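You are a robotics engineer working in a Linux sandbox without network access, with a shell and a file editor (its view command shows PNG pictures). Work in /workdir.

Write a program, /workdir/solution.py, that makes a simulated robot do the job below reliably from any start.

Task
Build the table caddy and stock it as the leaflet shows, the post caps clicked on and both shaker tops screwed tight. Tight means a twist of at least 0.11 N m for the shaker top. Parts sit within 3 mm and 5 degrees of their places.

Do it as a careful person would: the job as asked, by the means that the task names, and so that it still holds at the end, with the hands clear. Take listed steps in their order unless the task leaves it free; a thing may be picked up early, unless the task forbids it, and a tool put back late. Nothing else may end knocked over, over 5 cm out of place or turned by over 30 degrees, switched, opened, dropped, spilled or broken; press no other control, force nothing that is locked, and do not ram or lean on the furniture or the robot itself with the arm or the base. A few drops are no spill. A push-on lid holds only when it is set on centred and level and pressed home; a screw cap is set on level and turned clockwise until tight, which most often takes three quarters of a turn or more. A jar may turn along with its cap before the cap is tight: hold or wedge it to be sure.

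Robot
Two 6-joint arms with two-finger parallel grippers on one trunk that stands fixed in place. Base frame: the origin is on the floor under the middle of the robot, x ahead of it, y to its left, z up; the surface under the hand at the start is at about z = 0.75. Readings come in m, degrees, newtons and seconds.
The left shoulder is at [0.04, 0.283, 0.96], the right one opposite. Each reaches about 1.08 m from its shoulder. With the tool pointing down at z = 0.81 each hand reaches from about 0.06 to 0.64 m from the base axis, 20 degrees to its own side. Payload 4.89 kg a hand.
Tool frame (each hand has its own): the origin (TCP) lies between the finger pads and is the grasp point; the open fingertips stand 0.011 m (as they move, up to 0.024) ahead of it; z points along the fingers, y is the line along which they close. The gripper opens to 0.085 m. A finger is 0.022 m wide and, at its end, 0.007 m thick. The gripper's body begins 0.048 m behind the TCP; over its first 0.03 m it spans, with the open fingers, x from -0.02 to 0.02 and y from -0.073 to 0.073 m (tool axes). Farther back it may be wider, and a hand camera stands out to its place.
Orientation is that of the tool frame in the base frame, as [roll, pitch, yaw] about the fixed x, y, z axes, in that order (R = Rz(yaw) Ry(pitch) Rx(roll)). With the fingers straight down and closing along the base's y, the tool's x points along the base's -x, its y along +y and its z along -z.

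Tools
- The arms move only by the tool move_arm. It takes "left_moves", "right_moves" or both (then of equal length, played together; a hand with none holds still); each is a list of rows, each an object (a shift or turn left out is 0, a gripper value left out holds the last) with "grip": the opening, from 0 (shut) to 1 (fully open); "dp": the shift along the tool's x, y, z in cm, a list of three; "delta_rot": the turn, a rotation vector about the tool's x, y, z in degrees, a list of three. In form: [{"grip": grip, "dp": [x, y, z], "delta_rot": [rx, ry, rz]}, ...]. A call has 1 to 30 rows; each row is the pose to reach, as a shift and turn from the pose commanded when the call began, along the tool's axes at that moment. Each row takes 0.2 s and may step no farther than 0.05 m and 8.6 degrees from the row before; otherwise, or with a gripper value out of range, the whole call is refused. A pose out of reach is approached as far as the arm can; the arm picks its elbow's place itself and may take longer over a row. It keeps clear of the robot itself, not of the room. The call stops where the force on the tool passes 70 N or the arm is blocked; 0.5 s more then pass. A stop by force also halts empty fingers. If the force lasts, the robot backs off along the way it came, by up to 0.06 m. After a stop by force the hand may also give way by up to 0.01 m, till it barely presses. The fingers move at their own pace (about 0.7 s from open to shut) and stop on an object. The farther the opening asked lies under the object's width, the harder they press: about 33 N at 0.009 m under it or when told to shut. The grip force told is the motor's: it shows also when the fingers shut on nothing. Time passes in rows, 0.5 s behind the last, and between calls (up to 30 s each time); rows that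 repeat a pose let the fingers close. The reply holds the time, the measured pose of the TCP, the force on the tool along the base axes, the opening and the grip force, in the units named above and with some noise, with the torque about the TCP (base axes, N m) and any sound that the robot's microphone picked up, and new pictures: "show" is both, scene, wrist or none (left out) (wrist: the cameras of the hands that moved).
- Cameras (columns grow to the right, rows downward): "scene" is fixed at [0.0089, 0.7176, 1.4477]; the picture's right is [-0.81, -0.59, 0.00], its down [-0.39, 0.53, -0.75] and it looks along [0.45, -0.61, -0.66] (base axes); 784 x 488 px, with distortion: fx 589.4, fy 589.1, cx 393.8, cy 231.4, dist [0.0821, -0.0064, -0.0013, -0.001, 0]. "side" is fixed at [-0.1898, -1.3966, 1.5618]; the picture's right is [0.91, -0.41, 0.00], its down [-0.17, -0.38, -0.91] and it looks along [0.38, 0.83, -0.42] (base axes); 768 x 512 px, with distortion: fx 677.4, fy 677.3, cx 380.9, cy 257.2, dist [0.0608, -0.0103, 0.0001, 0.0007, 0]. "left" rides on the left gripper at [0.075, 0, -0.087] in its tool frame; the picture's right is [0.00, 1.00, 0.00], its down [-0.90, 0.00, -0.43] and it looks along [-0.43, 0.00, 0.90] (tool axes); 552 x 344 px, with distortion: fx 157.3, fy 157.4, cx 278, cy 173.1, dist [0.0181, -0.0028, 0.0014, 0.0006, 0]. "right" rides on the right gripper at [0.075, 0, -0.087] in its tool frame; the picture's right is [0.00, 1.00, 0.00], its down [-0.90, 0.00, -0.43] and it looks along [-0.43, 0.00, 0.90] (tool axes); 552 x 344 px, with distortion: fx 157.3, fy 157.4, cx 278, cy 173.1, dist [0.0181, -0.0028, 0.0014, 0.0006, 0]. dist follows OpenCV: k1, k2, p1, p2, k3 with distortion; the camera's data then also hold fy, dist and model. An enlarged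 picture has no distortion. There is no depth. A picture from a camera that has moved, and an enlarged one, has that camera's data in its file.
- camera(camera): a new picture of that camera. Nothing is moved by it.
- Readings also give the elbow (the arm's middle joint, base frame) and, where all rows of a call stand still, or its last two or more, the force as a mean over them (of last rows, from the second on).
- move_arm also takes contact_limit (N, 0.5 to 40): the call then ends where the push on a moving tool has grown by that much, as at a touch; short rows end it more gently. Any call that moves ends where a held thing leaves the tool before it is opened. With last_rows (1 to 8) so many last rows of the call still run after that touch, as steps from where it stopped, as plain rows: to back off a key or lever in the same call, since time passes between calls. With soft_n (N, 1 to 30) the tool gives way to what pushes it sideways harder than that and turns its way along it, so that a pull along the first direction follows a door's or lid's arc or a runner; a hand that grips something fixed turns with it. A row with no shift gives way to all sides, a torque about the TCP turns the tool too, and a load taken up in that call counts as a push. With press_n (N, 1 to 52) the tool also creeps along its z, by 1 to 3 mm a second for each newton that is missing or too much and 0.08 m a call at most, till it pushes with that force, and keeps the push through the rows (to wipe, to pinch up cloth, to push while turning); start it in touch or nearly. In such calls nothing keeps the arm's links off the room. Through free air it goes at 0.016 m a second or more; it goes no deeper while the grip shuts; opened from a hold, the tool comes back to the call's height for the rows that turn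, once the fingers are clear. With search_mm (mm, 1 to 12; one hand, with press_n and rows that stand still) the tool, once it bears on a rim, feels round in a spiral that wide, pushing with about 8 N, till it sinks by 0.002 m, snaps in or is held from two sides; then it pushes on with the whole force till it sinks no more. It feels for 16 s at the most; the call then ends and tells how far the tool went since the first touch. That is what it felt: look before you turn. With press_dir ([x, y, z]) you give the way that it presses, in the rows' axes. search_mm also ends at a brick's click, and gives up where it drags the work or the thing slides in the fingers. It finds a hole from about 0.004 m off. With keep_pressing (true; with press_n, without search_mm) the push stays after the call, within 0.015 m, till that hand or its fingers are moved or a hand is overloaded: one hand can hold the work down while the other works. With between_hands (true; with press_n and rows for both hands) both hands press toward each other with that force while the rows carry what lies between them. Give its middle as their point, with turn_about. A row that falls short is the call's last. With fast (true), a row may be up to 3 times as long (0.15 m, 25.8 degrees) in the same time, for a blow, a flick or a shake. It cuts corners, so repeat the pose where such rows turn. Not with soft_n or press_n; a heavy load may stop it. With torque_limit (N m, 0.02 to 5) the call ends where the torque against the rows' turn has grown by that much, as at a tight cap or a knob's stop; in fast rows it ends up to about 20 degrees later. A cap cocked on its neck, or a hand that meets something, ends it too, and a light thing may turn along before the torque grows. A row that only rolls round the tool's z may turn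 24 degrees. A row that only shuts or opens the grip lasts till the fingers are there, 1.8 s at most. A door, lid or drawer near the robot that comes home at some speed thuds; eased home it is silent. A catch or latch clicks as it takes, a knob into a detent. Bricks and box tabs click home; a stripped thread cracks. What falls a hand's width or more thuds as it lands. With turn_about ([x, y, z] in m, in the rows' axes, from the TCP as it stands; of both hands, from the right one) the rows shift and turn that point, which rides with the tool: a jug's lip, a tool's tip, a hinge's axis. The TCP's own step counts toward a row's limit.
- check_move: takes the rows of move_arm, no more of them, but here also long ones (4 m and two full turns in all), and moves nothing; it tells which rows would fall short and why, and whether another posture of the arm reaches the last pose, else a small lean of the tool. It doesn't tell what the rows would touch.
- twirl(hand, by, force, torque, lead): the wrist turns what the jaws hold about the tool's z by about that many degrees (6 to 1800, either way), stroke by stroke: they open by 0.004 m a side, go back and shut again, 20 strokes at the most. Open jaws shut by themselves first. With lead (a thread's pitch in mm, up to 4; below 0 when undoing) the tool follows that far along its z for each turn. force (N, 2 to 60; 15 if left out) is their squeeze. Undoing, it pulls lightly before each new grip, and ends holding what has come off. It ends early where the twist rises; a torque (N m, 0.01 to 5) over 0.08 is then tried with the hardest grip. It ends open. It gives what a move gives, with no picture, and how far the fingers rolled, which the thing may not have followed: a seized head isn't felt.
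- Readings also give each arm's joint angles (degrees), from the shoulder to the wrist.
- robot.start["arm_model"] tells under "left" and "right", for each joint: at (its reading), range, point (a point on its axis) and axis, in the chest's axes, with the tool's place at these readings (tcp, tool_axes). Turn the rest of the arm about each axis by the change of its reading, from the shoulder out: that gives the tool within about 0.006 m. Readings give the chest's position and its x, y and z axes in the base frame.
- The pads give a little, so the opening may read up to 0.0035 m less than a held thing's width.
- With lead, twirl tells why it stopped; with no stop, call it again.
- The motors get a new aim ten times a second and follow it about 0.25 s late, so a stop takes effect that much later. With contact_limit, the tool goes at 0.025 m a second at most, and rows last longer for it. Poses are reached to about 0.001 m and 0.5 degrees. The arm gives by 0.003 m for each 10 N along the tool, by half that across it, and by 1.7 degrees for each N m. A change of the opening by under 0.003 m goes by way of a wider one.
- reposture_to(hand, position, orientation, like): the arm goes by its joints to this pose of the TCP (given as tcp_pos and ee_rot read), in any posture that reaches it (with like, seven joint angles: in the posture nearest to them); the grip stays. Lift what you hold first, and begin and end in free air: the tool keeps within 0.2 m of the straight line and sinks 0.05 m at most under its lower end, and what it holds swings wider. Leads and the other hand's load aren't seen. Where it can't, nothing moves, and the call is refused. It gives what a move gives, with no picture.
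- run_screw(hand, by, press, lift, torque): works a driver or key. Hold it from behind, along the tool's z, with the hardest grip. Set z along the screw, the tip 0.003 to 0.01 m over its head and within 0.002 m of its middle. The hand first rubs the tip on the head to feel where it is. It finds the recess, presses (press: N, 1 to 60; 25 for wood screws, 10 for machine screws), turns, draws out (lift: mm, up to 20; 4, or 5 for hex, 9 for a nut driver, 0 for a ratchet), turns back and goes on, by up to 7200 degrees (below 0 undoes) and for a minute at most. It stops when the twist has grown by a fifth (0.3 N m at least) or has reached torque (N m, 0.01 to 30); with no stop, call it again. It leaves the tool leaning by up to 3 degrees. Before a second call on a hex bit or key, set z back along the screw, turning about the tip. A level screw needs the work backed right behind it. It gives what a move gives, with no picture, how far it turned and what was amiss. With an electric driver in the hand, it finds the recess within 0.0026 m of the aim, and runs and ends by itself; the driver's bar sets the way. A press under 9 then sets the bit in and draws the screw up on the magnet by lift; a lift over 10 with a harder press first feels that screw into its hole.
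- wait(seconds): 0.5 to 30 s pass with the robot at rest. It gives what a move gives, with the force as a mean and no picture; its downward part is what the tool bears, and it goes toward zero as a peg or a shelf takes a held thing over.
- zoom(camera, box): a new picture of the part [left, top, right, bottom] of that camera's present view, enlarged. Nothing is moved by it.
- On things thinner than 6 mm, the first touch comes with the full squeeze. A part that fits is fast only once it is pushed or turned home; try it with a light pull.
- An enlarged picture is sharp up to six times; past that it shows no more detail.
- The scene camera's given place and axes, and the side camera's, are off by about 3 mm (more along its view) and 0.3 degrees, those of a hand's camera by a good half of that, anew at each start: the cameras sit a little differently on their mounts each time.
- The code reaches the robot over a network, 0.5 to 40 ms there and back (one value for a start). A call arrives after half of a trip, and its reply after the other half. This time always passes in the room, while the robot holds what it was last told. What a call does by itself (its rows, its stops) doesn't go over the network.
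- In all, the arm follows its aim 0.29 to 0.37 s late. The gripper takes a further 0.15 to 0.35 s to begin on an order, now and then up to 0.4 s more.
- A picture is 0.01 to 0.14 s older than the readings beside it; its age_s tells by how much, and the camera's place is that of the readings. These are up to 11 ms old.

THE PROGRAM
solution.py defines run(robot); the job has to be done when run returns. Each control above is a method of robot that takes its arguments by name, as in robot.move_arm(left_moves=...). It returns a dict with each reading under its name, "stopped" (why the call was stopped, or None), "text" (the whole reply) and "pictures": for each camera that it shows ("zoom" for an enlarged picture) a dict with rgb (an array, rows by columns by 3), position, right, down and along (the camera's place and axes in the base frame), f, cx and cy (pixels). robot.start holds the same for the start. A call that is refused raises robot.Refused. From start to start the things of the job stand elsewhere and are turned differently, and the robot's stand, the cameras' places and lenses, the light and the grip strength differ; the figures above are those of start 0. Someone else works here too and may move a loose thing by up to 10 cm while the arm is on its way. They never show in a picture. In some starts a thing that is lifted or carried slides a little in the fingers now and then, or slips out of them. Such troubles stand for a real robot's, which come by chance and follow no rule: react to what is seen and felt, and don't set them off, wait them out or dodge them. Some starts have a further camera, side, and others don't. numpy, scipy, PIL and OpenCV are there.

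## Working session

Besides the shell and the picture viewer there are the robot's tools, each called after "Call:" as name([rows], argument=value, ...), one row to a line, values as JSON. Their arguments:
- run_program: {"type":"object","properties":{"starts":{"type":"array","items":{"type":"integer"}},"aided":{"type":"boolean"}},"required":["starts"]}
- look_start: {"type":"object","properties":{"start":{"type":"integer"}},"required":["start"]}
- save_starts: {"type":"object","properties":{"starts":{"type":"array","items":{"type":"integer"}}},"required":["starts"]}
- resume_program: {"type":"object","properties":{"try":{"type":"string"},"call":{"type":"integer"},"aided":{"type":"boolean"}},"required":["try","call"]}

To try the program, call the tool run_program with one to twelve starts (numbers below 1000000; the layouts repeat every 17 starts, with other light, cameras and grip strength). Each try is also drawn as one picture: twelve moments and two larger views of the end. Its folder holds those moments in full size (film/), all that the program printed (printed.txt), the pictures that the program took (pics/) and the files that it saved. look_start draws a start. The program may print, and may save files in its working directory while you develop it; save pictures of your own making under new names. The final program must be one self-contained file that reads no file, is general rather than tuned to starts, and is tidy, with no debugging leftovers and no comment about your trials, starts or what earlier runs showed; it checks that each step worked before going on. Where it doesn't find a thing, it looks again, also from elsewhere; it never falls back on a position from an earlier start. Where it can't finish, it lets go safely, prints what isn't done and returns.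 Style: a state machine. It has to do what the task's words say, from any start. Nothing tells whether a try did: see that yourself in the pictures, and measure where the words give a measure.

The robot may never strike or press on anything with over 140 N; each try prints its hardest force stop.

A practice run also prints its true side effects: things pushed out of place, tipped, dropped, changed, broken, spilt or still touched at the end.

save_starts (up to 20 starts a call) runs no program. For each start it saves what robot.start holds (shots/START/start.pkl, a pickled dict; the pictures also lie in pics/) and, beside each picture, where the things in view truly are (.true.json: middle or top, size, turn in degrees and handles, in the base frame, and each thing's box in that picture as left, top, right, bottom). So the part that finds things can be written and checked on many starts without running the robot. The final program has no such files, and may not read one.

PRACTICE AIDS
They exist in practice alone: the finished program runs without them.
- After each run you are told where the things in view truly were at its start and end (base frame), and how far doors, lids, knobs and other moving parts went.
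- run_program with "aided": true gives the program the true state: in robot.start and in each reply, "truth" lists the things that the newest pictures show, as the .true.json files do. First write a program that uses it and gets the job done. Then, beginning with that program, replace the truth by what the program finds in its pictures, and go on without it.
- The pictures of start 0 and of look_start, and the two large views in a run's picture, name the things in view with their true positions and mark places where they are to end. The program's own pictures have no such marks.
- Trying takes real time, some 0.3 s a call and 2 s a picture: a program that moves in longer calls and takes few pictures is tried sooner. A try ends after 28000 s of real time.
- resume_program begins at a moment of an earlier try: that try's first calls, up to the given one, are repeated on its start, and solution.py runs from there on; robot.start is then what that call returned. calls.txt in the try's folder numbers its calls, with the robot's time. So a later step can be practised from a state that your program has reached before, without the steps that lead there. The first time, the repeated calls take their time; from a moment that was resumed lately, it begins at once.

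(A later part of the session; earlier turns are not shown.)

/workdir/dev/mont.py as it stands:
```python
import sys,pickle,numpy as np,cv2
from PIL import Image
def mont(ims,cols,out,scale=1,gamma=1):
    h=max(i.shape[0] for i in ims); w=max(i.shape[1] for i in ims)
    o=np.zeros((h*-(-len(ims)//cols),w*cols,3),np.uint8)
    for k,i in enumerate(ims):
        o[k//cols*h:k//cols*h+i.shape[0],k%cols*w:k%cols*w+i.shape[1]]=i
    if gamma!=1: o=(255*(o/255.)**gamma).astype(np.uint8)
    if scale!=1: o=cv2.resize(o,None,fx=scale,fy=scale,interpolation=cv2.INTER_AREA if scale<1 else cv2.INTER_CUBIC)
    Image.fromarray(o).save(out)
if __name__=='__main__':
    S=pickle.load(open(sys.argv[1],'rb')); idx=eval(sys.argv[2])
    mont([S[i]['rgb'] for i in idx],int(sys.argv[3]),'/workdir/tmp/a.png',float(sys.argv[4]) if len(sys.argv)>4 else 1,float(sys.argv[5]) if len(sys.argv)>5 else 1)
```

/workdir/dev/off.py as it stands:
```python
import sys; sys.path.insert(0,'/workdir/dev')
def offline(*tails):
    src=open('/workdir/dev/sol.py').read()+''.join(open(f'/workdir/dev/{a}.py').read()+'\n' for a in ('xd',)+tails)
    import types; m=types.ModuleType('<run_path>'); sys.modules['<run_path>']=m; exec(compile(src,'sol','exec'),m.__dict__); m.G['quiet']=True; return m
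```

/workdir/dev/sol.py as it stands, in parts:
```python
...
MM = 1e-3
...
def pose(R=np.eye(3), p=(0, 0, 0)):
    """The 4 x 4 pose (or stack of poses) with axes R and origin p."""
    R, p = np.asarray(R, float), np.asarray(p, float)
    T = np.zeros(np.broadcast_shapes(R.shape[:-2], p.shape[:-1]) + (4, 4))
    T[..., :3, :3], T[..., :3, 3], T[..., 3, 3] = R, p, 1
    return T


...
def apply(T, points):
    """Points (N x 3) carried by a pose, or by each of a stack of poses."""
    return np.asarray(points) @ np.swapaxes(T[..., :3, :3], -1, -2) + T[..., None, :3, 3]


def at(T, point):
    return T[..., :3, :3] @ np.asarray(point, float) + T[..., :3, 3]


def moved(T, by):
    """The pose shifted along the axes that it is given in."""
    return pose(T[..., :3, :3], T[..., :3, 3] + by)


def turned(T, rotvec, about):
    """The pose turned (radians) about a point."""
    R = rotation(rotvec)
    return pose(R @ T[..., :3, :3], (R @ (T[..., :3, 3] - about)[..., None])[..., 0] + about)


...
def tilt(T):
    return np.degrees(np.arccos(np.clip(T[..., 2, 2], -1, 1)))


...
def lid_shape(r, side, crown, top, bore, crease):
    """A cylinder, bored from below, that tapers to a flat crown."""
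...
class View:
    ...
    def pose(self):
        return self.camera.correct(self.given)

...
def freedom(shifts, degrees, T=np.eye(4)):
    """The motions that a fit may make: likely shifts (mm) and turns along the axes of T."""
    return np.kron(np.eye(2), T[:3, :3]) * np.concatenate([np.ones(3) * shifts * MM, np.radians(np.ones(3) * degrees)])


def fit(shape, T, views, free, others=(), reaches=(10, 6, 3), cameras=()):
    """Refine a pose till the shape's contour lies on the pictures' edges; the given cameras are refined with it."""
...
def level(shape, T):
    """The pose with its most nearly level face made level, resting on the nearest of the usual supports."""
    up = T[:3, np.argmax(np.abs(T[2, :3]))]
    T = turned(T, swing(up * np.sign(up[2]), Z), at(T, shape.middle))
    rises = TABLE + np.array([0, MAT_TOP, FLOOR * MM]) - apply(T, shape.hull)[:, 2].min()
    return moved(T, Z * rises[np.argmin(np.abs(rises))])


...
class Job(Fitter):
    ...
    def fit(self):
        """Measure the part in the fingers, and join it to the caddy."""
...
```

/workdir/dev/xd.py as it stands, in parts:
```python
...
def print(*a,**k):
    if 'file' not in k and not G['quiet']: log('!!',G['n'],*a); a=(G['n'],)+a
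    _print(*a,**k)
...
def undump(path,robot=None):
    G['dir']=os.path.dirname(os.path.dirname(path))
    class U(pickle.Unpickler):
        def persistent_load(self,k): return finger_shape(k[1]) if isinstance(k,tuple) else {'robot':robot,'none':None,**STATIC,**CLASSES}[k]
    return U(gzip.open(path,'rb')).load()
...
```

```bash
cd /workdir && cat dev/src/40_sight.py; cat dev/xd.py; cat dev/ov.py; cat tmp/t11.py; ls runs/048_start101/rec | tail -40
```

```text
# ---------------------------------------------------------------------- sight

CAMERA = frame(unit([-0.9026, 0, -0.4305]), unit([-0.4305, 0, 0.9026]), (0.075, 0, -0.087))
FRAME, FOCAL = np.array([552, 344]), 157.3


class Camera:
    """What is known of a hand camera's errors: how it sits, the bias of its given place, its colour cast."""

    def __init__(self):
        self.mount, self.bias, self.count, self.cast = np.zeros(6), np.zeros(6), 0, np.zeros(2)

    def compare(self, given, tcp):
        nominal = tcp @ CAMERA
        self.count += 1
        self.bias += (np.r_[(nominal - given)[:3, 3], turn_between(given, nominal)] - self.bias) / self.count

    def correct(self, given):
        steady = pose(cv2.Rodrigues(self.bias[3:])[0] @ given[:3, :3], given[:3, 3] + self.bias[:3])
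        return steady @ pose(cv2.Rodrigues(self.mount[3:])[0], self.mount[:3])


class View:
    """An enlarged picture from a hand camera, and the things that stood in its way."""

    def __init__(self, picture, camera, tcp, screens=()):
        self.rgb, self.camera, self.screens = picture["rgb"], camera, list(screens)
        self.given = frame(picture["down"], picture["along"], picture["position"])
        camera.compare(self.given, tcp)
        self.focal, self.centre = picture["f"], np.array([picture["cx"], picture["cy"]])
        self.size = np.array(self.rgb.shape[1::-1])
        self.tone = cv2.GaussianBlur(np.sqrt(self.rgb.astype(np.float32) + 8), (0, 0), 0.8)
        self.shrink = min(1.0, (self.given[2, 3] - TABLE) / self.focal / (1.3 * MM))
        self._maps = {}

    @property
    def pose(self):
        return self.camera.correct(self.given)

    @property
    def eye(self):
        return self.pose[:3, 3]

    def project(self, points):
        T = self.pose
        local = (points - T[:3, 3]) @ T[:3, :3]
        return self.focal * local[..., :2] / np.maximum(local[..., 2:], 0.005) + self.centre

    def within(self, pixels, border=2):
        return np.all((pixels > border) & (pixels < self.size - 1 - border), -1)

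    def hues(self):
        """The picture, shrunk, as log(red / green), log(blue / green) and log brightness."""
        small = cv2.resize(self.rgb, None, fx=self.shrink, fy=self.shrink, interpolation=cv2.INTER_AREA)
        red, green, blue = np.log(small.astype(np.float32) + 4).transpose(2, 0, 1)
        return np.dstack([red - green, blue - green, green - np.median(green)])

    def grain(self):
        """The shrunk picture's edges, as strength times the cosine and sine of twice their direction."""
        small = cv2.resize(np.sqrt(self.rgb.astype(np.float32) + 8), None, fx=self.shrink, fy=self.shrink, interpolation=cv2.INTER_AREA)
        dx, dy = (cv2.Sobel(small, -1, *order) / 8 for order in ((1, 0), (0, 1)))
        doubled = np.dstack([np.sum(dx * dx - dy * dy, 2), np.sum(2 * dx * dy, 2)])
        return cv2.GaussianBlur(doubled / (norm(doubled)[..., None] + 0.45 ** 2), (0, 0), 0.7)

    def likeness(self, colour):
        """A map of how well the shrunk picture matches a colour; the last one is kept."""
        if colour not in self._maps:
            red, red_width, blue, blue_width, darkest, lightest = colour
            off = (self.hues[..., :2] - self.camera.cast - (red, blue)) / (red_width, blue_width)
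            bounds = np.clip(0.5 + 2.5 * np.minimum(self.hues[..., 2] - darkest, lightest - self.hues[..., 2]), 0, 1)
            self._maps = {colour: cv2.GaussianBlur((bounds / (1 + (np.sum(off ** 2, 2) / 2) ** 2)).astype(np.float32), (0, 0), 0.7)}
        return self._maps[colour]

    def sample(self, image, pixels):
        """Values of a shrunk picture at pixels of the full one; 0 outside it."""
        return cv2.remap(image, ((pixels + 0.5) * self.shrink - 0.5).astype(np.float32), None, cv2.INTER_LINEAR)

    def resemblance(self, kind, poses):
        """For each pose, sums and their counts: of matching edges, of the colour within, of the colour around."""
        shape, index, count = kind.shape, kind.sparse, len(kind.sparse)
        local = (inv(self.pose) @ poses).astype(np.float32)
        points = apply(local, np.vstack([shape.skin[index], kind.inside, shape.middle]).astype(np.float32))
        rays = points[..., :2] / np.maximum(points[..., 2:], 0.005)
        pixels = np.float32(self.focal) * rays + self.centre.astype(np.float32)
        seen, eye = self.within(pixels), inv(local)[:, :3, 3]
        front_a, front_b = (eye @ n[index].T > np.sum(n * shape.core, 1)[index] for n in (shape.a, shape.b))
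        outline = seen[:, :count] & (front_a != front_b)
        shown = outline | (seen[:, :count] & front_a & (shape.radius[index] < 2.5 * MM))
        along = shape.along[index].astype(np.float32) @ np.swapaxes(local[:, :3, :3], 1, 2)
        u, v = (along[..., k] - rays[:, :count, k] * along[..., 2] for k in (0, 1))
        grain = self.sample(self.grain, pixels[:, :count])
        agree = (grain[..., 0] * (v * v - u * u) - grain[..., 1] * 2 * u * v) / (u * u + v * v + 1e-9)
        outward = np.stack([v, -u], -1) / (np.hypot(u, v)[..., None] + 1e-9)
        outward *= np.sign(np.sum(outward * (pixels[:, :count] - pixels[:, -1:]), -1))[..., None]
        lopsided = norm(np.sum((agree * outline)[..., None] * outward, 1))
        likeness = self.likeness(kind.colour)
        around = self.sample(likeness, pixels[:, :count] + outward * np.float32(3 / self.shrink))
        return np.array([np.sum(agree * shown, 1) - 0.6 * lopsided, shown.sum(1),
                         self.sample(likeness, pixels[:, count:]).sum(1), seen[:, count:].sum(1),
                         np.sum(around * outline, 1), outline.sum(1)])

    def screened(self, points, others=()):
        """Which of the points lie behind the hands or behind one of the others (shape, pose)."""
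        hidden, eye, middle = np.zeros(len(points), bool), self.eye, points.mean(0)
        way, spread = unit(middle - eye), norm(points - middle).max()
        for shape, T in [*self.screens, *others]:
            offset = at(T, shape.middle) - eye
            if norm(offset - way * np.clip(offset @ way, 0, norm(middle - eye))) < shape.reach + spread:
                back = inv(T)
                hidden |= shape.hides(at(back, eye), apply(back, points))
        return hidden

    def edges(self, shape, T, reach, others=()):
        """For each contour point in sight: the picture's edges within reach pixels across it."""
        eye = at(inv(T), self.eye)
        points, normals, shown, outline = shape.contour(eye)
        index = np.flatnonzero(shown & self.within(self.project(apply(T, points))))
        probes = points[index] + 0.4 * MM * normals[index]
        if len(index):
            index = index[~(shape.hides(eye, probes) | self.screened(apply(T, probes), others))]
        if len(index) < 4:
            return None
        points = apply(T, points[index])
        pixels = self.project(points)
        along = unit(self.project(points + MM * shape.along[index] @ T[:3, :3].T) - pixels)
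        across = np.stack([-along[:, 1], along[:, 0]], 1)
        line = pixels[:, None] + np.arange(-reach - 2, reach + 3)[:, None] * across[:, None]
        tone = sum(cv2.remap(self.tone, (line + k * along[:, None]).astype(np.float32), None, cv2.INTER_LINEAR,
                             borderMode=cv2.BORDER_REPLICATE) for k in (-1.5, 0, 1.5))
        slope = norm(tone[:, 2:] - tone[:, :-2]) / 6
        before, here, after = slope[:, :-2], slope[:, 1:-1], slope[:, 2:]
        offsets = np.arange(-reach, reach + 1) + np.clip(
            0.5 * (before - after) / np.minimum(before - 2 * here + after, -1e-6), -0.5, 0.5)
        strengths = ((here > before) & (here >= after)) * here ** 2 / (here ** 2 + 0.25 ** 2)
        return Edges(index, points, across, offsets, strengths, outline[index])

    def gradients(self, edges, middle):
        """How the edges move across themselves with a shift and turn of the thing, and of the mount."""
        T = self.pose
        local = (edges.points - T[:3, 3]) @ T[:3, :3]
        pull = np.column_stack([edges.across, -np.sum(edges.across * local[:, :2], 1) / local[:, 2]]) * self.focal / local[:, 2:]
        world = pull @ T[:3, :3].T
        return np.hstack([world, np.cross(edges.points - middle, world)]), -np.hstack([pull, np.cross(local, pull)])


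Edges = collections.namedtuple("Edges", "index points across offsets strengths outline")
Fit = collections.namedtuple("Fit", "pose support count doubt")
MOUNT_PLAY = np.array([0.002] * 3 + [0.003] * 3)


def freedom(shifts, degrees, T=np.eye(4)):
    """The motions that a fit may make: likely shifts (mm) and turns along the axes of T."""
    return np.kron(np.eye(2), T[:3, :3]) * np.concatenate([np.ones(3) * shifts * MM, np.radians(np.ones(3) * degrees)])


def fit(shape, T, views, free, others=(), reaches=(10, 6, 3), cameras=()):
    """Refine a pose till the shape's contour lies on the pictures' edges; the given cameras are refined with it."""
    state = np.concatenate([np.zeros(6), *(camera.mount / MOUNT_PLAY for camera in cameras)])
    for reach in reaches:
        middle, rows, found = at(T, shape.middle), [], []
        for view in views:
            edges = view.edges(shape, T, reach, others)
            if edges:
                of_thing, of_mount = view.gradients(edges, middle)
                rows.append(np.hstack([of_thing @ free, *(of_mount * MOUNT_PLAY * (c is view.camera) for c in cameras)]))
                found.append(edges)
        if not found:
            return Fit(T, 0.0, 0, np.full(6, np.inf))
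        J, offsets, strengths = np.vstack(rows), np.vstack([e.offsets for e in found]), np.vstack([e.strengths for e in found])
        step = np.zeros(len(state))
        for blur in np.geomspace(reach / 2, max(0.7, reach / 5), 8):
            votes = strengths * np.exp(-0.5 * ((offsets - (J @ step)[:, None]) / blur) ** 2)
            total = votes.sum(1)
            weights = total / (total + 0.2) / blur ** 2
            normal = J.T @ (J * weights[:, None]) + np.eye(len(state))
            step = np.linalg.solve(normal, J.T @ (weights * (votes * offsets).sum(1) / (total + 1e-9)) - state)
        state += step
        motion = free @ step[:6]
        T = trued(moved(turned(T, motion[3:], middle), motion[:3]))
        for k, camera in enumerate(cameras, 1):
            camera.mount = state[6 * k:6 * k + 6] * MOUNT_PLAY
    doubt = np.sqrt(np.diag(free @ np.linalg.inv(normal)[:6, :6] @ free.T))
    return Fit(T, float(np.minimum(total, 1).mean()), len(total), doubt)
import pickle, time, glob, io, os, sys, gzip, traceback
np.set_printoptions(precision=2,suppress=True,linewidth=200)
def desc(T): return '(%.1f %.1f %.1f) yaw %.1f tilt %.1f'%(*(T[:3,3]*1000),heading(T),tilt(T))
def upright(x,y,z,yaw): return shift(x,y,z)@spin(Z,yaw)
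def rel(A,B):
    D=inv(A)@B; return 'd=(%.1f %.1f %.1f) r=(%.1f %.1f %.1f)'%(*(D[:3,3]*1e3),*np.degrees(turn_between(np.eye(4),D)))
def fm(a): return 'F=%s M=%s w=%.1f'%(a.force,a.moment,a.width*1e3)
def said(L): return ' | '.join(s for s in L.readings['text'].split('\n') if not s.startswith(('left_','right_','clock','chest','left joints','right joints')))[:300]
G={'n':0,'t0':time.time(),'link':None,'quiet':False}
def log(*a):
    if G['quiet']: return print(*a)
    with open('log.txt','a') as f: print(*a,file=f)
_print=print
def print(*a,**k):
    if 'file' not in k and not G['quiet']: log('!!',G['n'],*a); a=(G['n'],)+a
    _print(*a,**k)
_call=Link.call
def call(self,name,**k):
    G['n']+=1; G['link']=self; r=_call(self,name,**k)
    for s in r['text'].splitlines():
        if s.startswith('heard'): log('!! sound',G['n'],s)
    return r
Link.call=call
STATIC={k:v for k,v in globals().items() if isinstance(v,(Kind,Shape))}
STATIC.update({k+'.shape':v.shape for k,v in list(STATIC.items()) if isinstance(v,Kind)})
STATIC.update({'seat%d_%d'%(i,j):s for i,st in enumerate(STEPS) for j,(k,s) in enumerate(st)})
CLASSES={k:v for k,v in globals().items() if isinstance(v,type) and v.__module__==Kind.__module__}
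def dump(path,obj,extra={}):
    ids={id(v):k for k,v in {**STATIC,**CLASSES}.items()}; ids.update(extra)
    class P(pickle.Pickler):
        def persistent_id(self,o):
            if isinstance(o,Shape) and id(o) not in ids: return next((('finger',w) for w in FING if FING[w] is o),None)
            return ids.get(id(o))
    os.makedirs(os.path.dirname(path),exist_ok=True)
    with gzip.open(path,'wb',1) as f: P(f).dump(obj)
FING={}
_fs=finger_shape
def finger_shape(w): FING[w]=_fs(w); return FING[w]
def undump(path,robot=None):
    G['dir']=os.path.dirname(os.path.dirname(path))
    class U(pickle.Unpickler):
        def persistent_load(self,k): return finger_shape(k[1]) if isinstance(k,tuple) else {'robot':robot,'none':None,**STATIC,**CLASSES}[k]
    return U(gzip.open(path,'rb')).load()
_vi=View.__init__
def vi(self,*a,**k): _vi(self,*a,**k); self.n=G['n']-G.get('n0',0)*0
View.__init__=vi
View.__getstate__=lambda self:{k:v for k,v in self.__dict__.items() if k not in('rgb','tone','hues','grain','_maps')}
PICS={}
def picfile(v):
    import json
    if G['dir'] not in PICS:
        fs=glob.glob(G['dir']+'/pics/*zoom.json'); js=[json.load(open(f)) for f in fs]
        PICS[G['dir']]=(fs,np.array([[*np.array(j['position'])*1e3,j['f'],j['cx'],j['cy'],int(os.path.basename(f).split('_')[0])*1e-3] for j,f in zip(js,fs)]))
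    fs,K=PICS[G['dir']]; v.file=fs[np.abs(K-[*v.given[:3,3]*1e3,v.focal,*v.centre,v.n*1e-3]).sum(1).argmin()][:-4]+'png'; return v.file
def vs(self,d):
    from PIL import Image
    self.__dict__.update(d); self._maps={}; self.rgb=np.array(Image.open(picfile(self)).convert('RGB'))
    self.tone=cv2.GaussianBlur(np.sqrt(self.rgb.astype(np.float32)+8),(0,0),0.8)
View.__setstate__=vs
_play=Arm.play
def play(self,poses,width=None,**o):
    want=poses[-1]; L=self.link; ok='exc'
    try: ok=_play(self,poses,width,**o); return ok
    finally: log('   ',G['n'],'%.1f'%L.readings['clock'],self.name[0],len(poses),'' if width is None else 'w%.0f'%(width*1e3),' '.join('%s=%.3g'%(k[:7],v) for k,v in o.items()),ok,(self.tcp[:3,3]*1e3).round(1),'err',((self.tcp-want)[:3,3]*1e3).round(1),np.degrees(turn_between(want,self.tcp)).round(1),fm(self),said(L)[:140])
Arm.play=play
def kname(sh): return ([k for k,v in STATIC.items() if v is sh or isinstance(v,Shape) and v.core.shape==sh.core.shape and np.allclose(v.core,sh.core)]+['BASE.shape'])[0][:-6] if not any(v is sh for v in STATIC.values()) else [k for k,v in STATIC.items() if v is sh][0][:-6]
Shape.__getstate__=lambda self:{k:v for k,v in self.__dict__.items() if k not in('_samples','probes')}
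def recorded(name):
    f=globals()[name]
    def g(*a,**k):
        r=f(*a,**k); who=sys._getframe(1).f_code.co_name
        if who in('study','still_there','match_caddy','resume','refit_load','examine','turn_back','calibrate'):
            sh=a[0].shape if isinstance(a[0],Kind) else a[0]; T=a[1][0] if np.ndim(a[1])==3 else a[1]; G['k']=G.get('k',0)+1
            log(' >',G['n'],who,kname(sh),'sup %.2f n %d'%(r.support,r.count),rel(T,r.pose),desc(r.pose),'col %.2f'%colouring(a[0],r.pose,a[2]) if name=='identify' else '')
            if not G['quiet']: dump('./rec/%04d_%s_%s_%d.pkl'%(G['n'],who,kname(sh),G['k']),(name,a,k,r))
        return r
    globals()[name]=g
for name in('fit','best_fit','identify'): recorded(name)
_detect=detect
def detect(kind,*a,**k):
    r=_detect(kind,*a,**k); log(' > detect',kind.name,' '.join('%.2f(%.0f %.0f t%.0f)'%(s,*at(T,kind.shape.middle)[:2]*1e3,tilt(T)) for s,T in r[:6]))
    if not G['quiet']: G['k']=G.get('k',0)+1; dump('./rec/%04d_detect_%s_%d.pkl'%(G['n'],kname(kind.shape),G['k']),('detect',(kind,a[0],a[1].astype(np.float16),*a[2:]),{},r))
    return r
def staged(name):
    f=getattr(Job,name)
    def g(self):
        L=self.link; log('==',G['n'],name,'%.0fs'%L.readings['clock'],'real %.0f cpu %.0f'%(time.time()-G['t0'],time.process_time()),self.part.kind.name if self.part else '')
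        if G['n'] and not G['quiet']:
            L.readings.pop('pictures',None); L.readings.pop('truth',None)
            dump('./ck/%04d_%s_%.1f.pkl'%(G['n'],name,L.readings['clock']),(self,name,G['n']),{id(L.robot):'robot',id(self.world.room):'none',id(self.world.clutter):'none'})
        return f(self)
    setattr(Job,name,g)
for name in 'survey relocate count choose take carry regrasp fit screw resume inspect adjust recover doubt stop'.split(): staged(name)
_seize=Hands.seize
def seize(self,plan,part):
    log(' > seize',part.kind.name,plan.arm.name,'cost %.1f open %.0f'%(plan.cost,plan.opening*1e3),'tool',desc(plan.tool),'grasp',desc(plan.grasp.tool)); return _seize(self,plan,part)
Hands.seize=seize
def restore(path,robot=None):
    job,name,n=undump(path,robot); job.world.__dict__.setdefault('table',np.zeros(GRID.shape[:2],bool)); job.world.__dict__.setdefault('wanted',None); job.world.note_relief(); G['n']=n
    for a in job.arms:
        if np.ndim(a.doubt)==0: a.doubt=Arm.SCATTER
    job.__dict__.pop('askew',None); job.__dict__.setdefault('capped',[])
    for p in job.parts: p.pose=trued(p.pose); p.__dict__.setdefault('likeness',1.5)
    job.__dict__.setdefault('doubted',[])
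    return job,name
def run(robot):
    if robot.start['clock']>1:
        want=open('/workdir/dev/resume.txt').read().split()
        path=[f for w in want for f in glob.glob('/workdir/runs/%s*/ck/%04d_%s*_%.1f.pkl'%(w.split(':')[0],int(w.split(':')[1]),w.split(':')[2],robot.start['clock']))][0]
        job,name=restore(path,robot); _print('resume',path)
        def first():
            del job.survey; return getattr(job,name)
        job.survey=first; job.MOST_SECONDS=robot.start['clock']+500
    else: job=Job(robot)
    try: job.run()
    finally:
        b=job.base.pose
        log('END %.0fs real %.0f cpu %.0f'%(job.link.readings['clock'],time.time()-G['t0'],time.process_time()),'base',desc(b))
        for p in job.parts:
            if p.seat is not None: log('  final',p.kind.name,rel(b@p.seat,p.pose))
import sys,glob; sys.path.insert(0,'/workdir/dev')
from off import offline
from mont import *
import cv2
m=offline()
def draw(v,shape,T,others,col=(0,255,0),img=None):
    img=v.rgb.copy() if img is None else img
    e=v.edges(shape,T,3,others)
    if e:
        for p in v.project(e.points): cv2.circle(img,tuple(int(round(x*16)) for x in p),20,col,-1,cv2.LINE_AA,4)
    return img
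def load(pat): return [(f,m.undump(f)) for f in sorted(glob.glob('/workdir/runs/'+pat))]
if __name__=='__main__':
    out=[]
    for pat in sys.argv[1].split(','):
      for f,(name,a,k,r) in load(pat):
        sh=a[0].shape if name=='identify' else a[0]; oth=a[3] if name=='identify' else a[4]
        for v in a[2]:
            e=v.edges(sh,r.pose,3,oth)
            if e and (len(sys.argv)<5 or np.abs(v.project(m.at(r.pose,sh.middle))-v.size/2).max()<120): out.append(draw(v,sh,r.pose,oth))
    print(len(out)); mont(out,int(sys.argv[2]),'/workdir/tmp/a.png',float(sys.argv[3]),0.8)
import sys,glob; sys.path.insert(0,'dev')
from off import offline
m=offline(); globals().update({k:v for k,v in m.__dict__.items() if not k.startswith('__') and k!='print'})
n=0; t=time.time()
for f in sorted(glob.glob('runs/04[345]*/rec/*study_CAP*')+glob.glob('runs/04[345]*/rec/*study_TOP*')):
    _,a,k,r=undump(f); q=identify(*a); n+=1; sh=a[0].shape
    d=norm(at(q.pose,sh.middle)-at(r.pose,sh.middle))*1e3
    if d>0.7 or abs(tilt(q.pose)-tilt(r.pose))>2 or q.support<r.support-.05: print(f[5:],'old %.2f t%.0f new %.2f t%.0f d %.1f z %.1f'%(r.support,tilt(r.pose),q.support,tilt(q.pose),d,apply(q.pose,sh.hull)[:,2].min()*1e3-750))
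print(n,(time.time()-t)/n)
0324_still_there_DIVIDER_54.pkl
0331_match_caddy_BASE_55.pkl
0333_refit_load_DIVIDER_56.pkl
0363_study_DIVIDER_57.pkl
0365_still_there_DIVIDER_58.pkl
0372_match_caddy_BASE_59.pkl
0374_refit_load_DIVIDER_60.pkl
0406_examine_DIVIDER_62.pkl
0406_examine_DIVIDER_63.pkl
0406_match_caddy_BASE_61.pkl
0408_still_there_CAP_64.pkl
0414_still_there_BASE_65.pkl
0415_refit_load_CAP_66.pkl
0426_still_there_WAD_67.pkl
0430_refit_load_WAD_68.pkl
0436_still_there_CAP_69.pkl
0441_still_there_BASE_70.pkl
0442_refit_load_CAP_71.pkl
0453_still_there_CAP_72.pkl
0458_still_there_BASE_73.pkl
0459_refit_load_CAP_74.pkl
0470_still_there_CAP_75.pkl
0477_match_caddy_BASE_76.pkl
0479_refit_load_CAP_77.pkl
0498_study_CAP_78.pkl
0500_still_there_CAP_79.pkl
0507_match_caddy_BASE_80.pkl
0509_refit_load_CAP_81.pkl
0528_study_CAP_82.pkl
0530_still_there_CAP_83.pkl
0537_match_caddy_BASE_84.pkl
0539_refit_load_CAP_85.pkl
0558_study_CAP_86.pkl
0560_still_there_CAP_87.pkl
0567_match_caddy_BASE_88.pkl
0569_refit_load_CAP_89.pkl
0588_study_CAP_90.pkl
0590_still_there_CAP_91.pkl
0597_match_caddy_BASE_92.pkl
0599_refit_load_CAP_93.pkl
```

```bash
cd /workdir && grep "study CAP" runs/048_start101/log.txt runs/048_start97/log.txt | cut -c1-170; python3 dev/ov.py "048_start101/rec/0498*,048_start101/rec/0528*,048_start97/rec/0574*" 2 1.2
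```

```text
runs/048_start101/log.txt: > 116 study CAP sup 0.86 n 126 d=(-0.0 0.2 -0.5) r=(0.1 -0.2 58.2) (574.2 8.0 749.6) yaw 116.4 tilt 0.0 col 0.90
runs/048_start101/log.txt: > 120 study CAP sup 0.90 n 107 d=(0.0 0.4 -2.2) r=(0.1 1.4 -46.0) (455.0 -3.4 754.4) yaw 29.7 tilt 0.5 col 0.85
runs/048_start101/log.txt: > 124 study CAP sup 0.84 n 127 d=(0.3 0.4 -0.5) r=(-3.7 1.6 177.1) (385.1 -30.1 758.0) yaw -112.1 tilt 0.0 col 0.83
runs/048_start101/log.txt: > 128 study CAP sup 0.85 n 126 d=(0.0 0.2 0.0) r=(0.1 -0.2 134.0) (279.6 15.1 750.0) yaw -161.3 tilt 0.0 col 0.85
runs/048_start101/log.txt: > 498 study CAP sup 0.79 n 126 d=(-0.7 0.3 5.5) r=(0.2 0.3 -25.7) (479.1 -80.9 761.7) yaw 64.1 tilt 0.7 col 0.87
runs/048_start101/log.txt: > 528 study CAP sup 0.73 n 126 d=(-0.8 0.2 4.5) r=(1.0 -0.2 158.1) (479.2 -80.6 762.1) yaw -142.0 tilt 0.9 col 0.91
runs/048_start101/log.txt: > 558 study CAP sup 0.76 n 126 d=(-1.8 -0.6 6.8) r=(-1.0 -0.6 -125.0) (479.2 -81.7 762.3) yaw -95.3 tilt 0.9 col 0.90
runs/048_start101/log.txt: > 588 study CAP sup 0.83 n 125 d=(-0.8 -0.2 4.0) r=(0.3 -0.5 -139.1) (479.3 -80.6 761.7) yaw -139.1 tilt 0.4 col 0.87
runs/048_start97/log.txt: > 88 study CAP sup 0.85 n 128 d=(0.3 0.1 -0.1) r=(-0.2 -0.0 61.6) (420.1 -381.1 757.7) yaw 53.9 tilt 0.0 col 0.93
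runs/048_start97/log.txt: > 116 study CAP sup 0.81 n 127 d=(-0.1 0.5 -0.3) r=(0.8 -1.4 156.8) (405.1 -246.2 757.8) yaw 174.0 tilt 0.0 col 0.87
runs/048_start97/log.txt: > 120 study CAP sup 0.80 n 125 d=(-4.1 -1.2 2.7) r=(-7.0 43.7 14.4) (388.2 -140.3 756.3) yaw -177.8 tilt 34.1 col 0.86
runs/048_start97/log.txt: > 132 study CAP sup 0.82 n 126 d=(-0.2 -0.0 -0.2) r=(-0.5 -1.1 -171.9) (548.5 -30.3 749.9) yaw -115.7 tilt 0.0 col 0.85
runs/048_start97/log.txt: > 448 study CAP sup 0.85 n 101 d=(-8.4 -19.5 -90.5) r=(0.4 -2.8 -132.3) (413.5 8.0 754.5) yaw 47.5 tilt 2.3 col 0.83
runs/048_start97/log.txt: > 513 study CAP sup 0.78 n 24 d=(2.2 -13.0 -116.3) r=(-61.2 72.9 61.9) (533.2 -191.0 775.2) yaw -172.3 tilt 88.6 col 0.00
runs/048_start97/log.txt: > 531 study CAP sup 0.89 n 128 d=(0.9 -0.9 -0.5) r=(-5.8 7.0 155.2) (431.5 -357.8 757.6) yaw -174.5 tilt 0.0 col 0.81
runs/048_start97/log.txt: > 574 study CAP sup 0.87 n 128 d=(-1.7 -0.2 5.5) r=(0.1 0.6 -23.5) (405.1 -12.4 754.4) yaw 96.1 tilt 0.6 col 0.89
runs/048_start97/log.txt: > 604 study CAP sup 0.70 n 125 d=(0.5 -0.1 5.2) r=(0.4 0.8 -34.9) (581.5 -35.9 753.9) yaw -94.6 tilt 0.7 col 0.47
runs/048_start97/log.txt: > 636 study CAP sup 0.83 n 125 d=(0.8 -0.1 4.3) r=(-0.5 -0.6 -71.4) (580.8 -37.5 753.9) yaw -161.4 tilt 0.7 col 0.61
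runs/048_start97/log.txt: > 666 study CAP sup 0.72 n 124 d=(1.4 -0.4 4.2) r=(-0.8 -0.2 32.3) (577.9 -41.9 754.0) yaw -87.4 tilt 0.9 col 0.74
6
```

View /workdir/tmp/a.png

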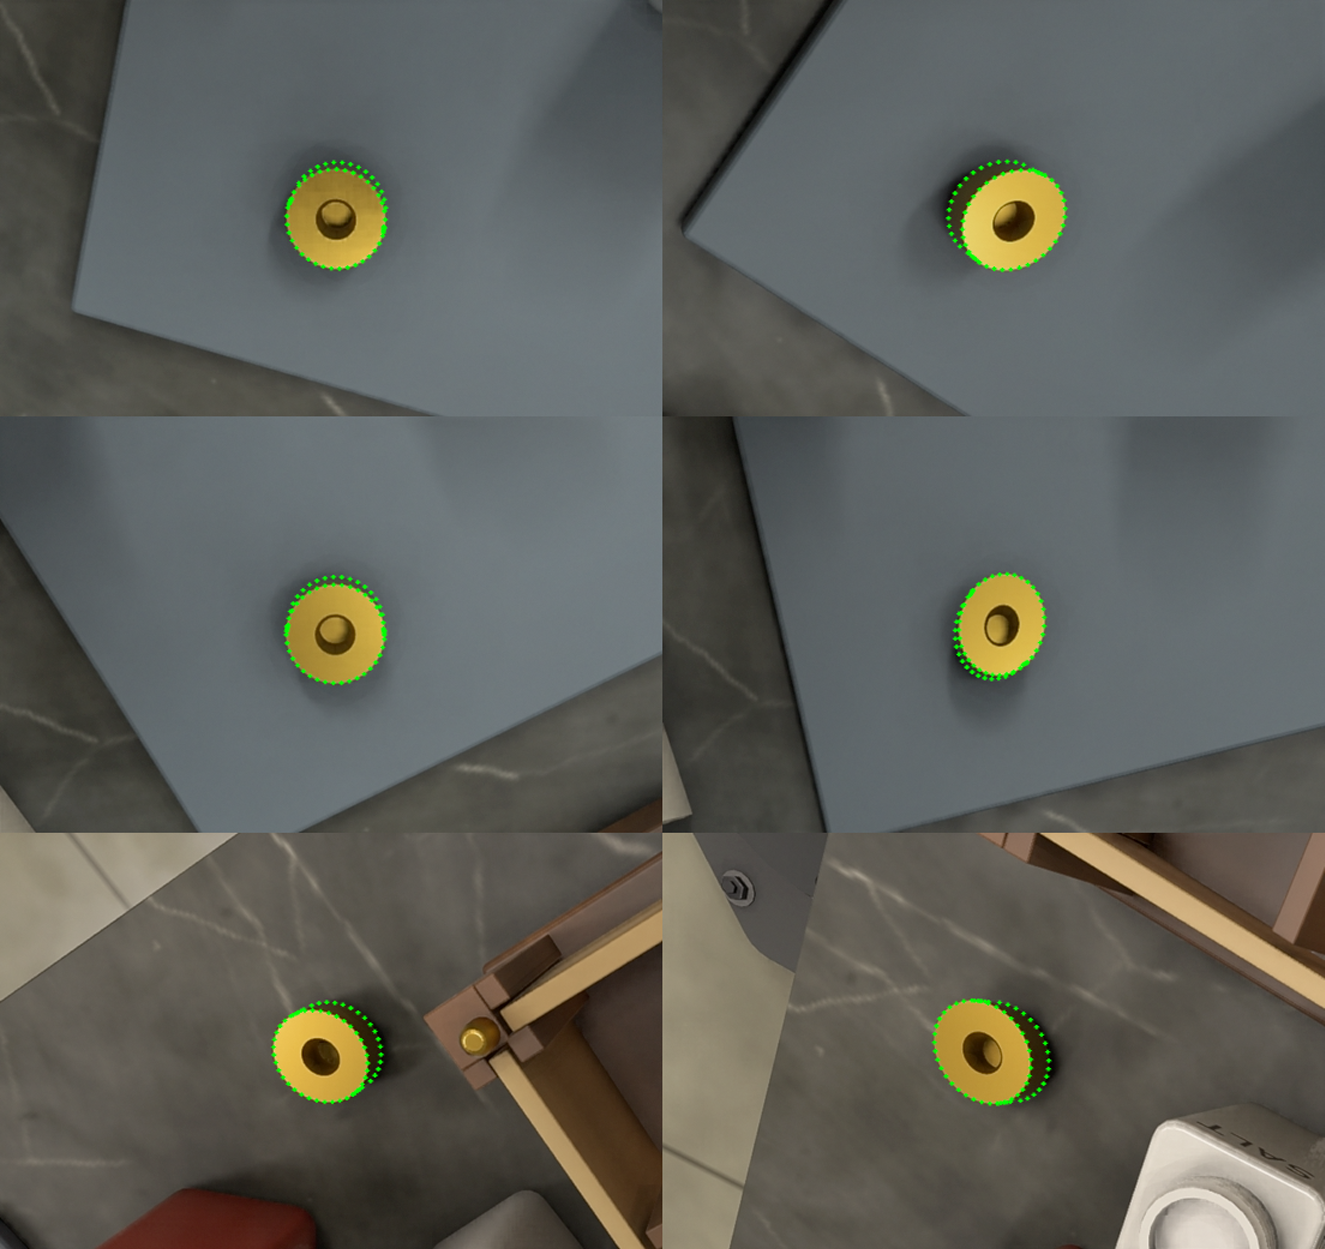

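```bash
cd /workdir && cat > tmp/t12.py <<'EOF'
import sys,glob; sys.path.insert(0,'dev')
from off import offline
m=offline(); globals().update({k:v for k,v in m.__dict__.items() if not k.startswith('__') and k!='print'})
for f in sorted(glob.glob('runs/048*/rec/*study_CAP*')+glob.glob('runs/048*/rec/*study_TOP*')):
    _,a,k,r=undump(f); kind,guess,views,others=a; sh=kind.shape
    if min(tilt(r.pose),180-tilt(r.pose))>8: continue
    out=[]
    for flip in (0,1):
        T=turned(r.pose,flip*math.pi*r.pose[:3,1],at(r.pose,sh.middle))
        fs=[fit(sh,moved(T,Z*z*MM),views,freedom(3,10),others,(10,6,4,3,2)) for z in (-4,0,4)]
        q=max(fs,key=lambda q:q.support)
        lv=fit(sh,level(sh,q.pose),views,freedom((2,2,0.2),(0.1,0.1,3)),others,(6,4,3,2))
        out.append('t%3.0f z%5.1f s%.2f n%d | lv %.2f'%(tilt(q.pose),apply(q.pose,sh.hull)[:,2].min()*1e3-750,q.support,q.count,lv.support))
    print(f[9:].replace('/rec/',' ')[:26],'   '.join(out))
EOF
python3 tmp/t12.py
```

```text
start101 0096_study_TOP_15 t  0 z -0.2 s0.77 n266 | lv 0.78   t180 z -3.2 s0.53 n242 | lv 0.36
start101 0116_study_CAP_20 t  0 z -0.6 s0.86 n126 | lv 0.86   t180 z -4.2 s0.78 n142 | lv 0.52
start101 0120_study_CAP_21 t  0 z  4.4 s0.90 n110 | lv 0.57   t179 z  0.8 s0.74 n132 | lv 0.69
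start101 0124_study_CAP_22 t  0 z  8.1 s0.84 n126 | lv 0.84   t180 z  4.6 s0.75 n144 | lv 0.51
start101 0128_study_CAP_23 t  0 z  0.1 s0.86 n124 | lv 0.86   t180 z -3.4 s0.77 n139 | lv 0.50
start101 0132_study_TOP_24 t  0 z  7.4 s0.82 n270 | lv 0.81   t179 z  4.3 s0.55 n254 | lv 0.34
start101 0498_study_CAP_78 t  1 z 11.7 s0.79 n127 | lv 0.35   t179 z  8.1 s0.67 n142 | lv 0.65
start101 0528_study_CAP_82 t  1 z 12.0 s0.73 n124 | lv 0.34   t179 z  8.3 s0.61 n139 | lv 0.59
start101 0558_study_CAP_86 t  1 z 12.1 s0.76 n124 | lv 0.36   t179 z  8.6 s0.65 n139 | lv 0.62
start101 0588_study_CAP_90 t  0 z 11.7 s0.83 n127 | lv 0.36   t179 z  8.1 s0.71 n142 | lv 0.70
start87 0093_study_CAP_14. t  0 z -0.4 s0.83 n127 | lv 0.83   t180 z -3.9 s0.73 n145 | lv 0.41
start87 0097_study_TOP_15. t  0 z  0.1 s0.78 n268 | lv 0.78   t175 z -0.1 s0.35 n251 | lv 0.39
start87 0101_study_CAP_16. t  1 z -0.6 s0.83 n125 | lv 0.81   t180 z -4.0 s0.72 n139 | lv 0.48
start87 0109_study_TOP_18. t  0 z  7.5 s0.83 n269 | lv 0.83   t180 z  4.4 s0.55 n254 | lv 0.30
start87 0133_study_CAP_24. t  1 z -0.4 s0.89 n127 | lv 0.89   t180 z -3.8 s0.78 n146 | lv 0.43
start87 0491_study_CAP_74. t  1 z  8.4 s0.87 n126 | lv 0.86   t180 z  4.9 s0.79 n142 | lv 0.59
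start87 0709_study_TOP_113 t  0 z  8.4 s0.76 n261 | lv 0.76   t180 z  5.5 s0.56 n239 | lv 0.47
start87 0765_study_TOP_118 t  0 z  7.7 s0.80 n260 | lv 0.79   t180 z  4.7 s0.52 n230 | lv 0.35
start90 0110_study_CAP_18. t  0 z -1.3 s0.80 n126 | lv 0.75   t180 z -4.9 s0.70 n143 | lv 0.44
start90 0118_study_CAP_20. t  0 z  7.7 s0.85 n126 | lv 0.84   t180 z  4.1 s0.77 n141 | lv 0.41
start90 0122_study_CAP_21. t  0 z -0.1 s0.85 n126 | lv 0.85   t180 z -3.6 s0.79 n140 | lv 0.46
start90 0124_study_TOP_22. t  0 z -0.5 s0.82 n131 | lv 0.82   t180 z -2.2 s0.60 n115 | lv 0.52
start90 0132_study_TOP_24. t  0 z  7.1 s0.78 n261 | lv 0.77   t175 z  4.0 s0.41 n230 | lv 0.35
start90 0472_study_CAP_74. t  1 z -0.0 s0.86 n126 | lv 0.85   t180 z -3.4 s0.77 n141 | lv 0.40
start91 0089_study_CAP_14. t  1 z  0.8 s0.85 n128 | lv 0.82   t180 z -2.6 s0.77 n149 | lv 0.64
start91 0101_study_TOP_17. t  0 z -0.7 s0.77 n265 | lv 0.76   t180 z -3.5 s0.51 n240 | lv 0.41
start91 0114_study_CAP_20. t  1 z  8.5 s0.86 n128 | lv 0.83   t180 z  5.1 s0.75 n146 | lv 0.60
start91 0122_study_CAP_22. t  1 z  0.6 s0.86 n126 | lv 0.84   t180 z -2.8 s0.79 n141 | lv 0.62
start91 0126_study_CAP_23. t  1 z  8.1 s0.90 n128 | lv 0.88   t180 z  4.7 s0.77 n147 | lv 0.55
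start91 0502_study_CAP_73. t  1 z  8.0 s0.91 n125 | lv 0.91   t180 z  4.5 s0.83 n141 | lv 0.54
start91 0555_study_CAP_83. t  0 z  0.3 s0.85 n125 | lv 0.85   t180 z -3.3 s0.77 n139 | lv 0.53
start93 0089_study_TOP_13. t  0 z -0.5 s0.68 n254 | lv 0.68   t180 z -3.9 s0.45 n216 | lv 0.41
start93 0093_study_CAP_14. t  0 z -1.4 s0.73 n125 | lv 0.68   t180 z -5.0 s0.62 n139 | lv 0.44
start93 0117_study_CAP_20. t  0 z  0.1 s0.85 n127 | lv 0.85   t180 z -3.4 s0.77 n141 | lv 0.49
start93 0125_study_TOP_22. t  0 z  7.5 s0.82 n269 | lv 0.81   t179 z  4.3 s0.53 n254 | lv 0.37
start93 0436_study_CAP_67. t  1 z  0.3 s0.88 n127 | lv 0.88   t180 z -3.1 s0.78 n144 | lv 0.58
start93 0503_study_CAP_78. t  1 z  8.0 s0.85 n128 | lv 0.84   t180 z  4.6 s0.75 n147 | lv 0.43
start93 0527_study_CAP_82. t  0 z  8.4 s0.82 n128 | lv 0.80   t180 z  4.9 s0.72 n148 | lv 0.54
start93 0724_study_TOP_116 t  0 z  8.2 s0.72 n261 | lv 0.72   t180 z  5.1 s0.48 n238 | lv 0.38
start93 0749_study_TOP_121 t  0 z  7.9 s0.82 n261 | lv 0.82   t180 z  4.9 s0.54 n238 | lv 0.37
start94 0094_study_TOP_15. t  0 z  7.4 s0.78 n270 | lv 0.77   t179 z  4.4 s0.53 n254 | lv 0.39
start94 0115_study_CAP_20. t  0 z  7.5 s0.79 n126 | lv 0.77   t180 z  4.1 s0.70 n142 | lv 0.41
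start94 0119_study_CAP_21. t  0 z -0.3 s0.84 n126 | lv 0.83   t179 z -3.8 s0.76 n142 | lv 0.37
start94 0123_study_CAP_22. t  0 z -1.0 s0.81 n125 | lv 0.79   t180 z -4.6 s0.71 n138 | lv 0.50
start94 0127_study_TOP_23. t  0 z  0.0 s0.84 n261 | lv 0.84   t180 z -3.0 s0.57 n233 | lv 0.40
start94 0131_study_CAP_24. t  0 z -0.1 s0.78 n126 | lv 0.78   t180 z -3.5 s0.70 n142 | lv 0.46
start94 0744_study_TOP_116 t  1 z 89.4 s0.84 n254 | lv 0.00   t180 z 86.6 s0.57 n229 | lv 0.00
start97 0088_study_CAP_13. t  0 z  7.7 s0.85 n128 | lv 0.85   t180 z  4.3 s0.76 n144 | lv 0.39
start97 0112_study_TOP_19. t  0 z  8.1 s0.67 n264 | lv 0.67   t180 z  4.9 s0.49 n235 | lv 0.37
start97 0116_study_CAP_20. t  1 z  7.7 s0.81 n126 | lv 0.81   t180 z  4.3 s0.75 n144 | lv 0.42
start97 0132_study_CAP_24. t  0 z -0.1 s0.83 n127 | lv 0.82   t180 z -3.6 s0.71 n144 | lv 0.48
start97 0448_study_CAP_67. t  3 z  4.1 s0.78 n123 | lv 0.55   t176 z  0.7 s0.69 n136 | lv 0.65
start97 0531_study_CAP_77. t  0 z  7.4 s0.90 n128 | lv 0.89   t180 z  4.0 s0.80 n145 | lv 0.40
start97 0574_study_CAP_84. t  1 z  4.3 s0.87 n128 | lv 0.57   t179 z  0.8 s0.75 n148 | lv 0.69
start97 0604_study_CAP_88. t  0 z  3.9 s0.70 n126 | lv 0.35   t180 z  0.2 s0.58 n138 | lv 0.57
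start97 0636_study_CAP_92. t  1 z  3.8 s0.82 n126 | lv 0.32   t178 z  0.1 s0.70 n143 | lv 0.67
start97 0666_study_CAP_96. t  1 z  4.0 s0.72 n124 | lv 0.49   t179 z  0.4 s0.62 n138 | lv 0.60
start99 0106_study_CAP_17. t  0 z  8.0 s0.85 n126 | lv 0.84   t180 z  4.5 s0.76 n141 | lv 0.46
start99 0110_study_CAP_18. t  0 z -0.8 s0.87 n127 | lv 0.85   t180 z -4.2 s0.78 n142 | lv 0.42
start99 0114_study_TOP_19. t  0 z  8.2 s0.83 n262 | lv 0.82   t180 z  5.2 s0.61 n232 | lv 0.50
start99 0130_study_CAP_23. t  0 z -0.8 s0.73 n126 | lv 0.70   t180 z -4.3 s0.66 n141 | lv 0.46
start99 0134_study_CAP_24. t  0 z -1.2 s0.83 n126 | lv 0.80   t180 z -4.7 s0.74 n140 | lv 0.52
start99 0653_study_TOP_101 t  0 z -1.2 s0.84 n270 | lv 0.83   t179 z -4.4 s0.56 n255 | lv 0.26
```

```bash
cd /workdir && cat > tmp/t13.py <<'EOF'
import sys,glob; sys.path.insert(0,'dev')
from off import offline
m=offline(); globals().update({k:v for k,v in m.__dict__.items() if not k.startswith('__') and k!='print'})
fs=[f for p in '101/rec/0120 101/rec/0498 101/rec/0528 101/rec/0558 101/rec/0588 97/rec/0448 97/rec/0574 97/rec/0604 97/rec/0636 97/rec/0666 97/rec/0531 97/rec/0132 99/rec/0106 99/rec/0130'.split() for f in glob.glob('runs/048_start%s*study*'%p)]
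recs=[undump(f) for f in fs]
for bore in (3.7,4.2,4.4,4.6,4.8,5.0):
    sh=lid_shape(12,10.8,8.3,14.5,bore,2.6); out=[]
    for _,a,k,r in recs:
        kind,guess,views,others=a
        T=moved(turned(r.pose,math.pi*r.pose[:3,1],at(r.pose,sh.middle)),-3.7*MM*Z)
        q=fit(sh,T,views,freedom(3,10),others,(10,6,4,3,2)); out.append(q.support)
    print(bore,np.array(out))
print('up ',np.array([r.support for *_,r in recs]))
EOF
python3 tmp/t13.py
```

```text
3.7 [0.74 0.67 0.61 0.65 0.71 0.69 0.75 0.58 0.69 0.62 0.8  0.71 0.76 0.66]
4.2 [0.74 0.68 0.63 0.65 0.69 0.69 0.73 0.59 0.7  0.62 0.78 0.7  0.75 0.63]
4.4 [0.77 0.68 0.62 0.65 0.7  0.72 0.76 0.59 0.7  0.63 0.78 0.7  0.75 0.63]
4.6 [0.84 0.73 0.67 0.7  0.77 0.75 0.83 0.63 0.75 0.66 0.77 0.7  0.74 0.63]
4.8 [0.9  0.79 0.72 0.76 0.83 0.76 0.88 0.67 0.81 0.71 0.76 0.68 0.74 0.62]
5.0 [0.82 0.73 0.68 0.71 0.77 0.72 0.81 0.63 0.76 0.67 0.76 0.69 0.74 0.62]
up  [0.9  0.79 0.73 0.76 0.83 0.85 0.87 0.7  0.83 0.72 0.89 0.82 0.85 0.7 ]
```

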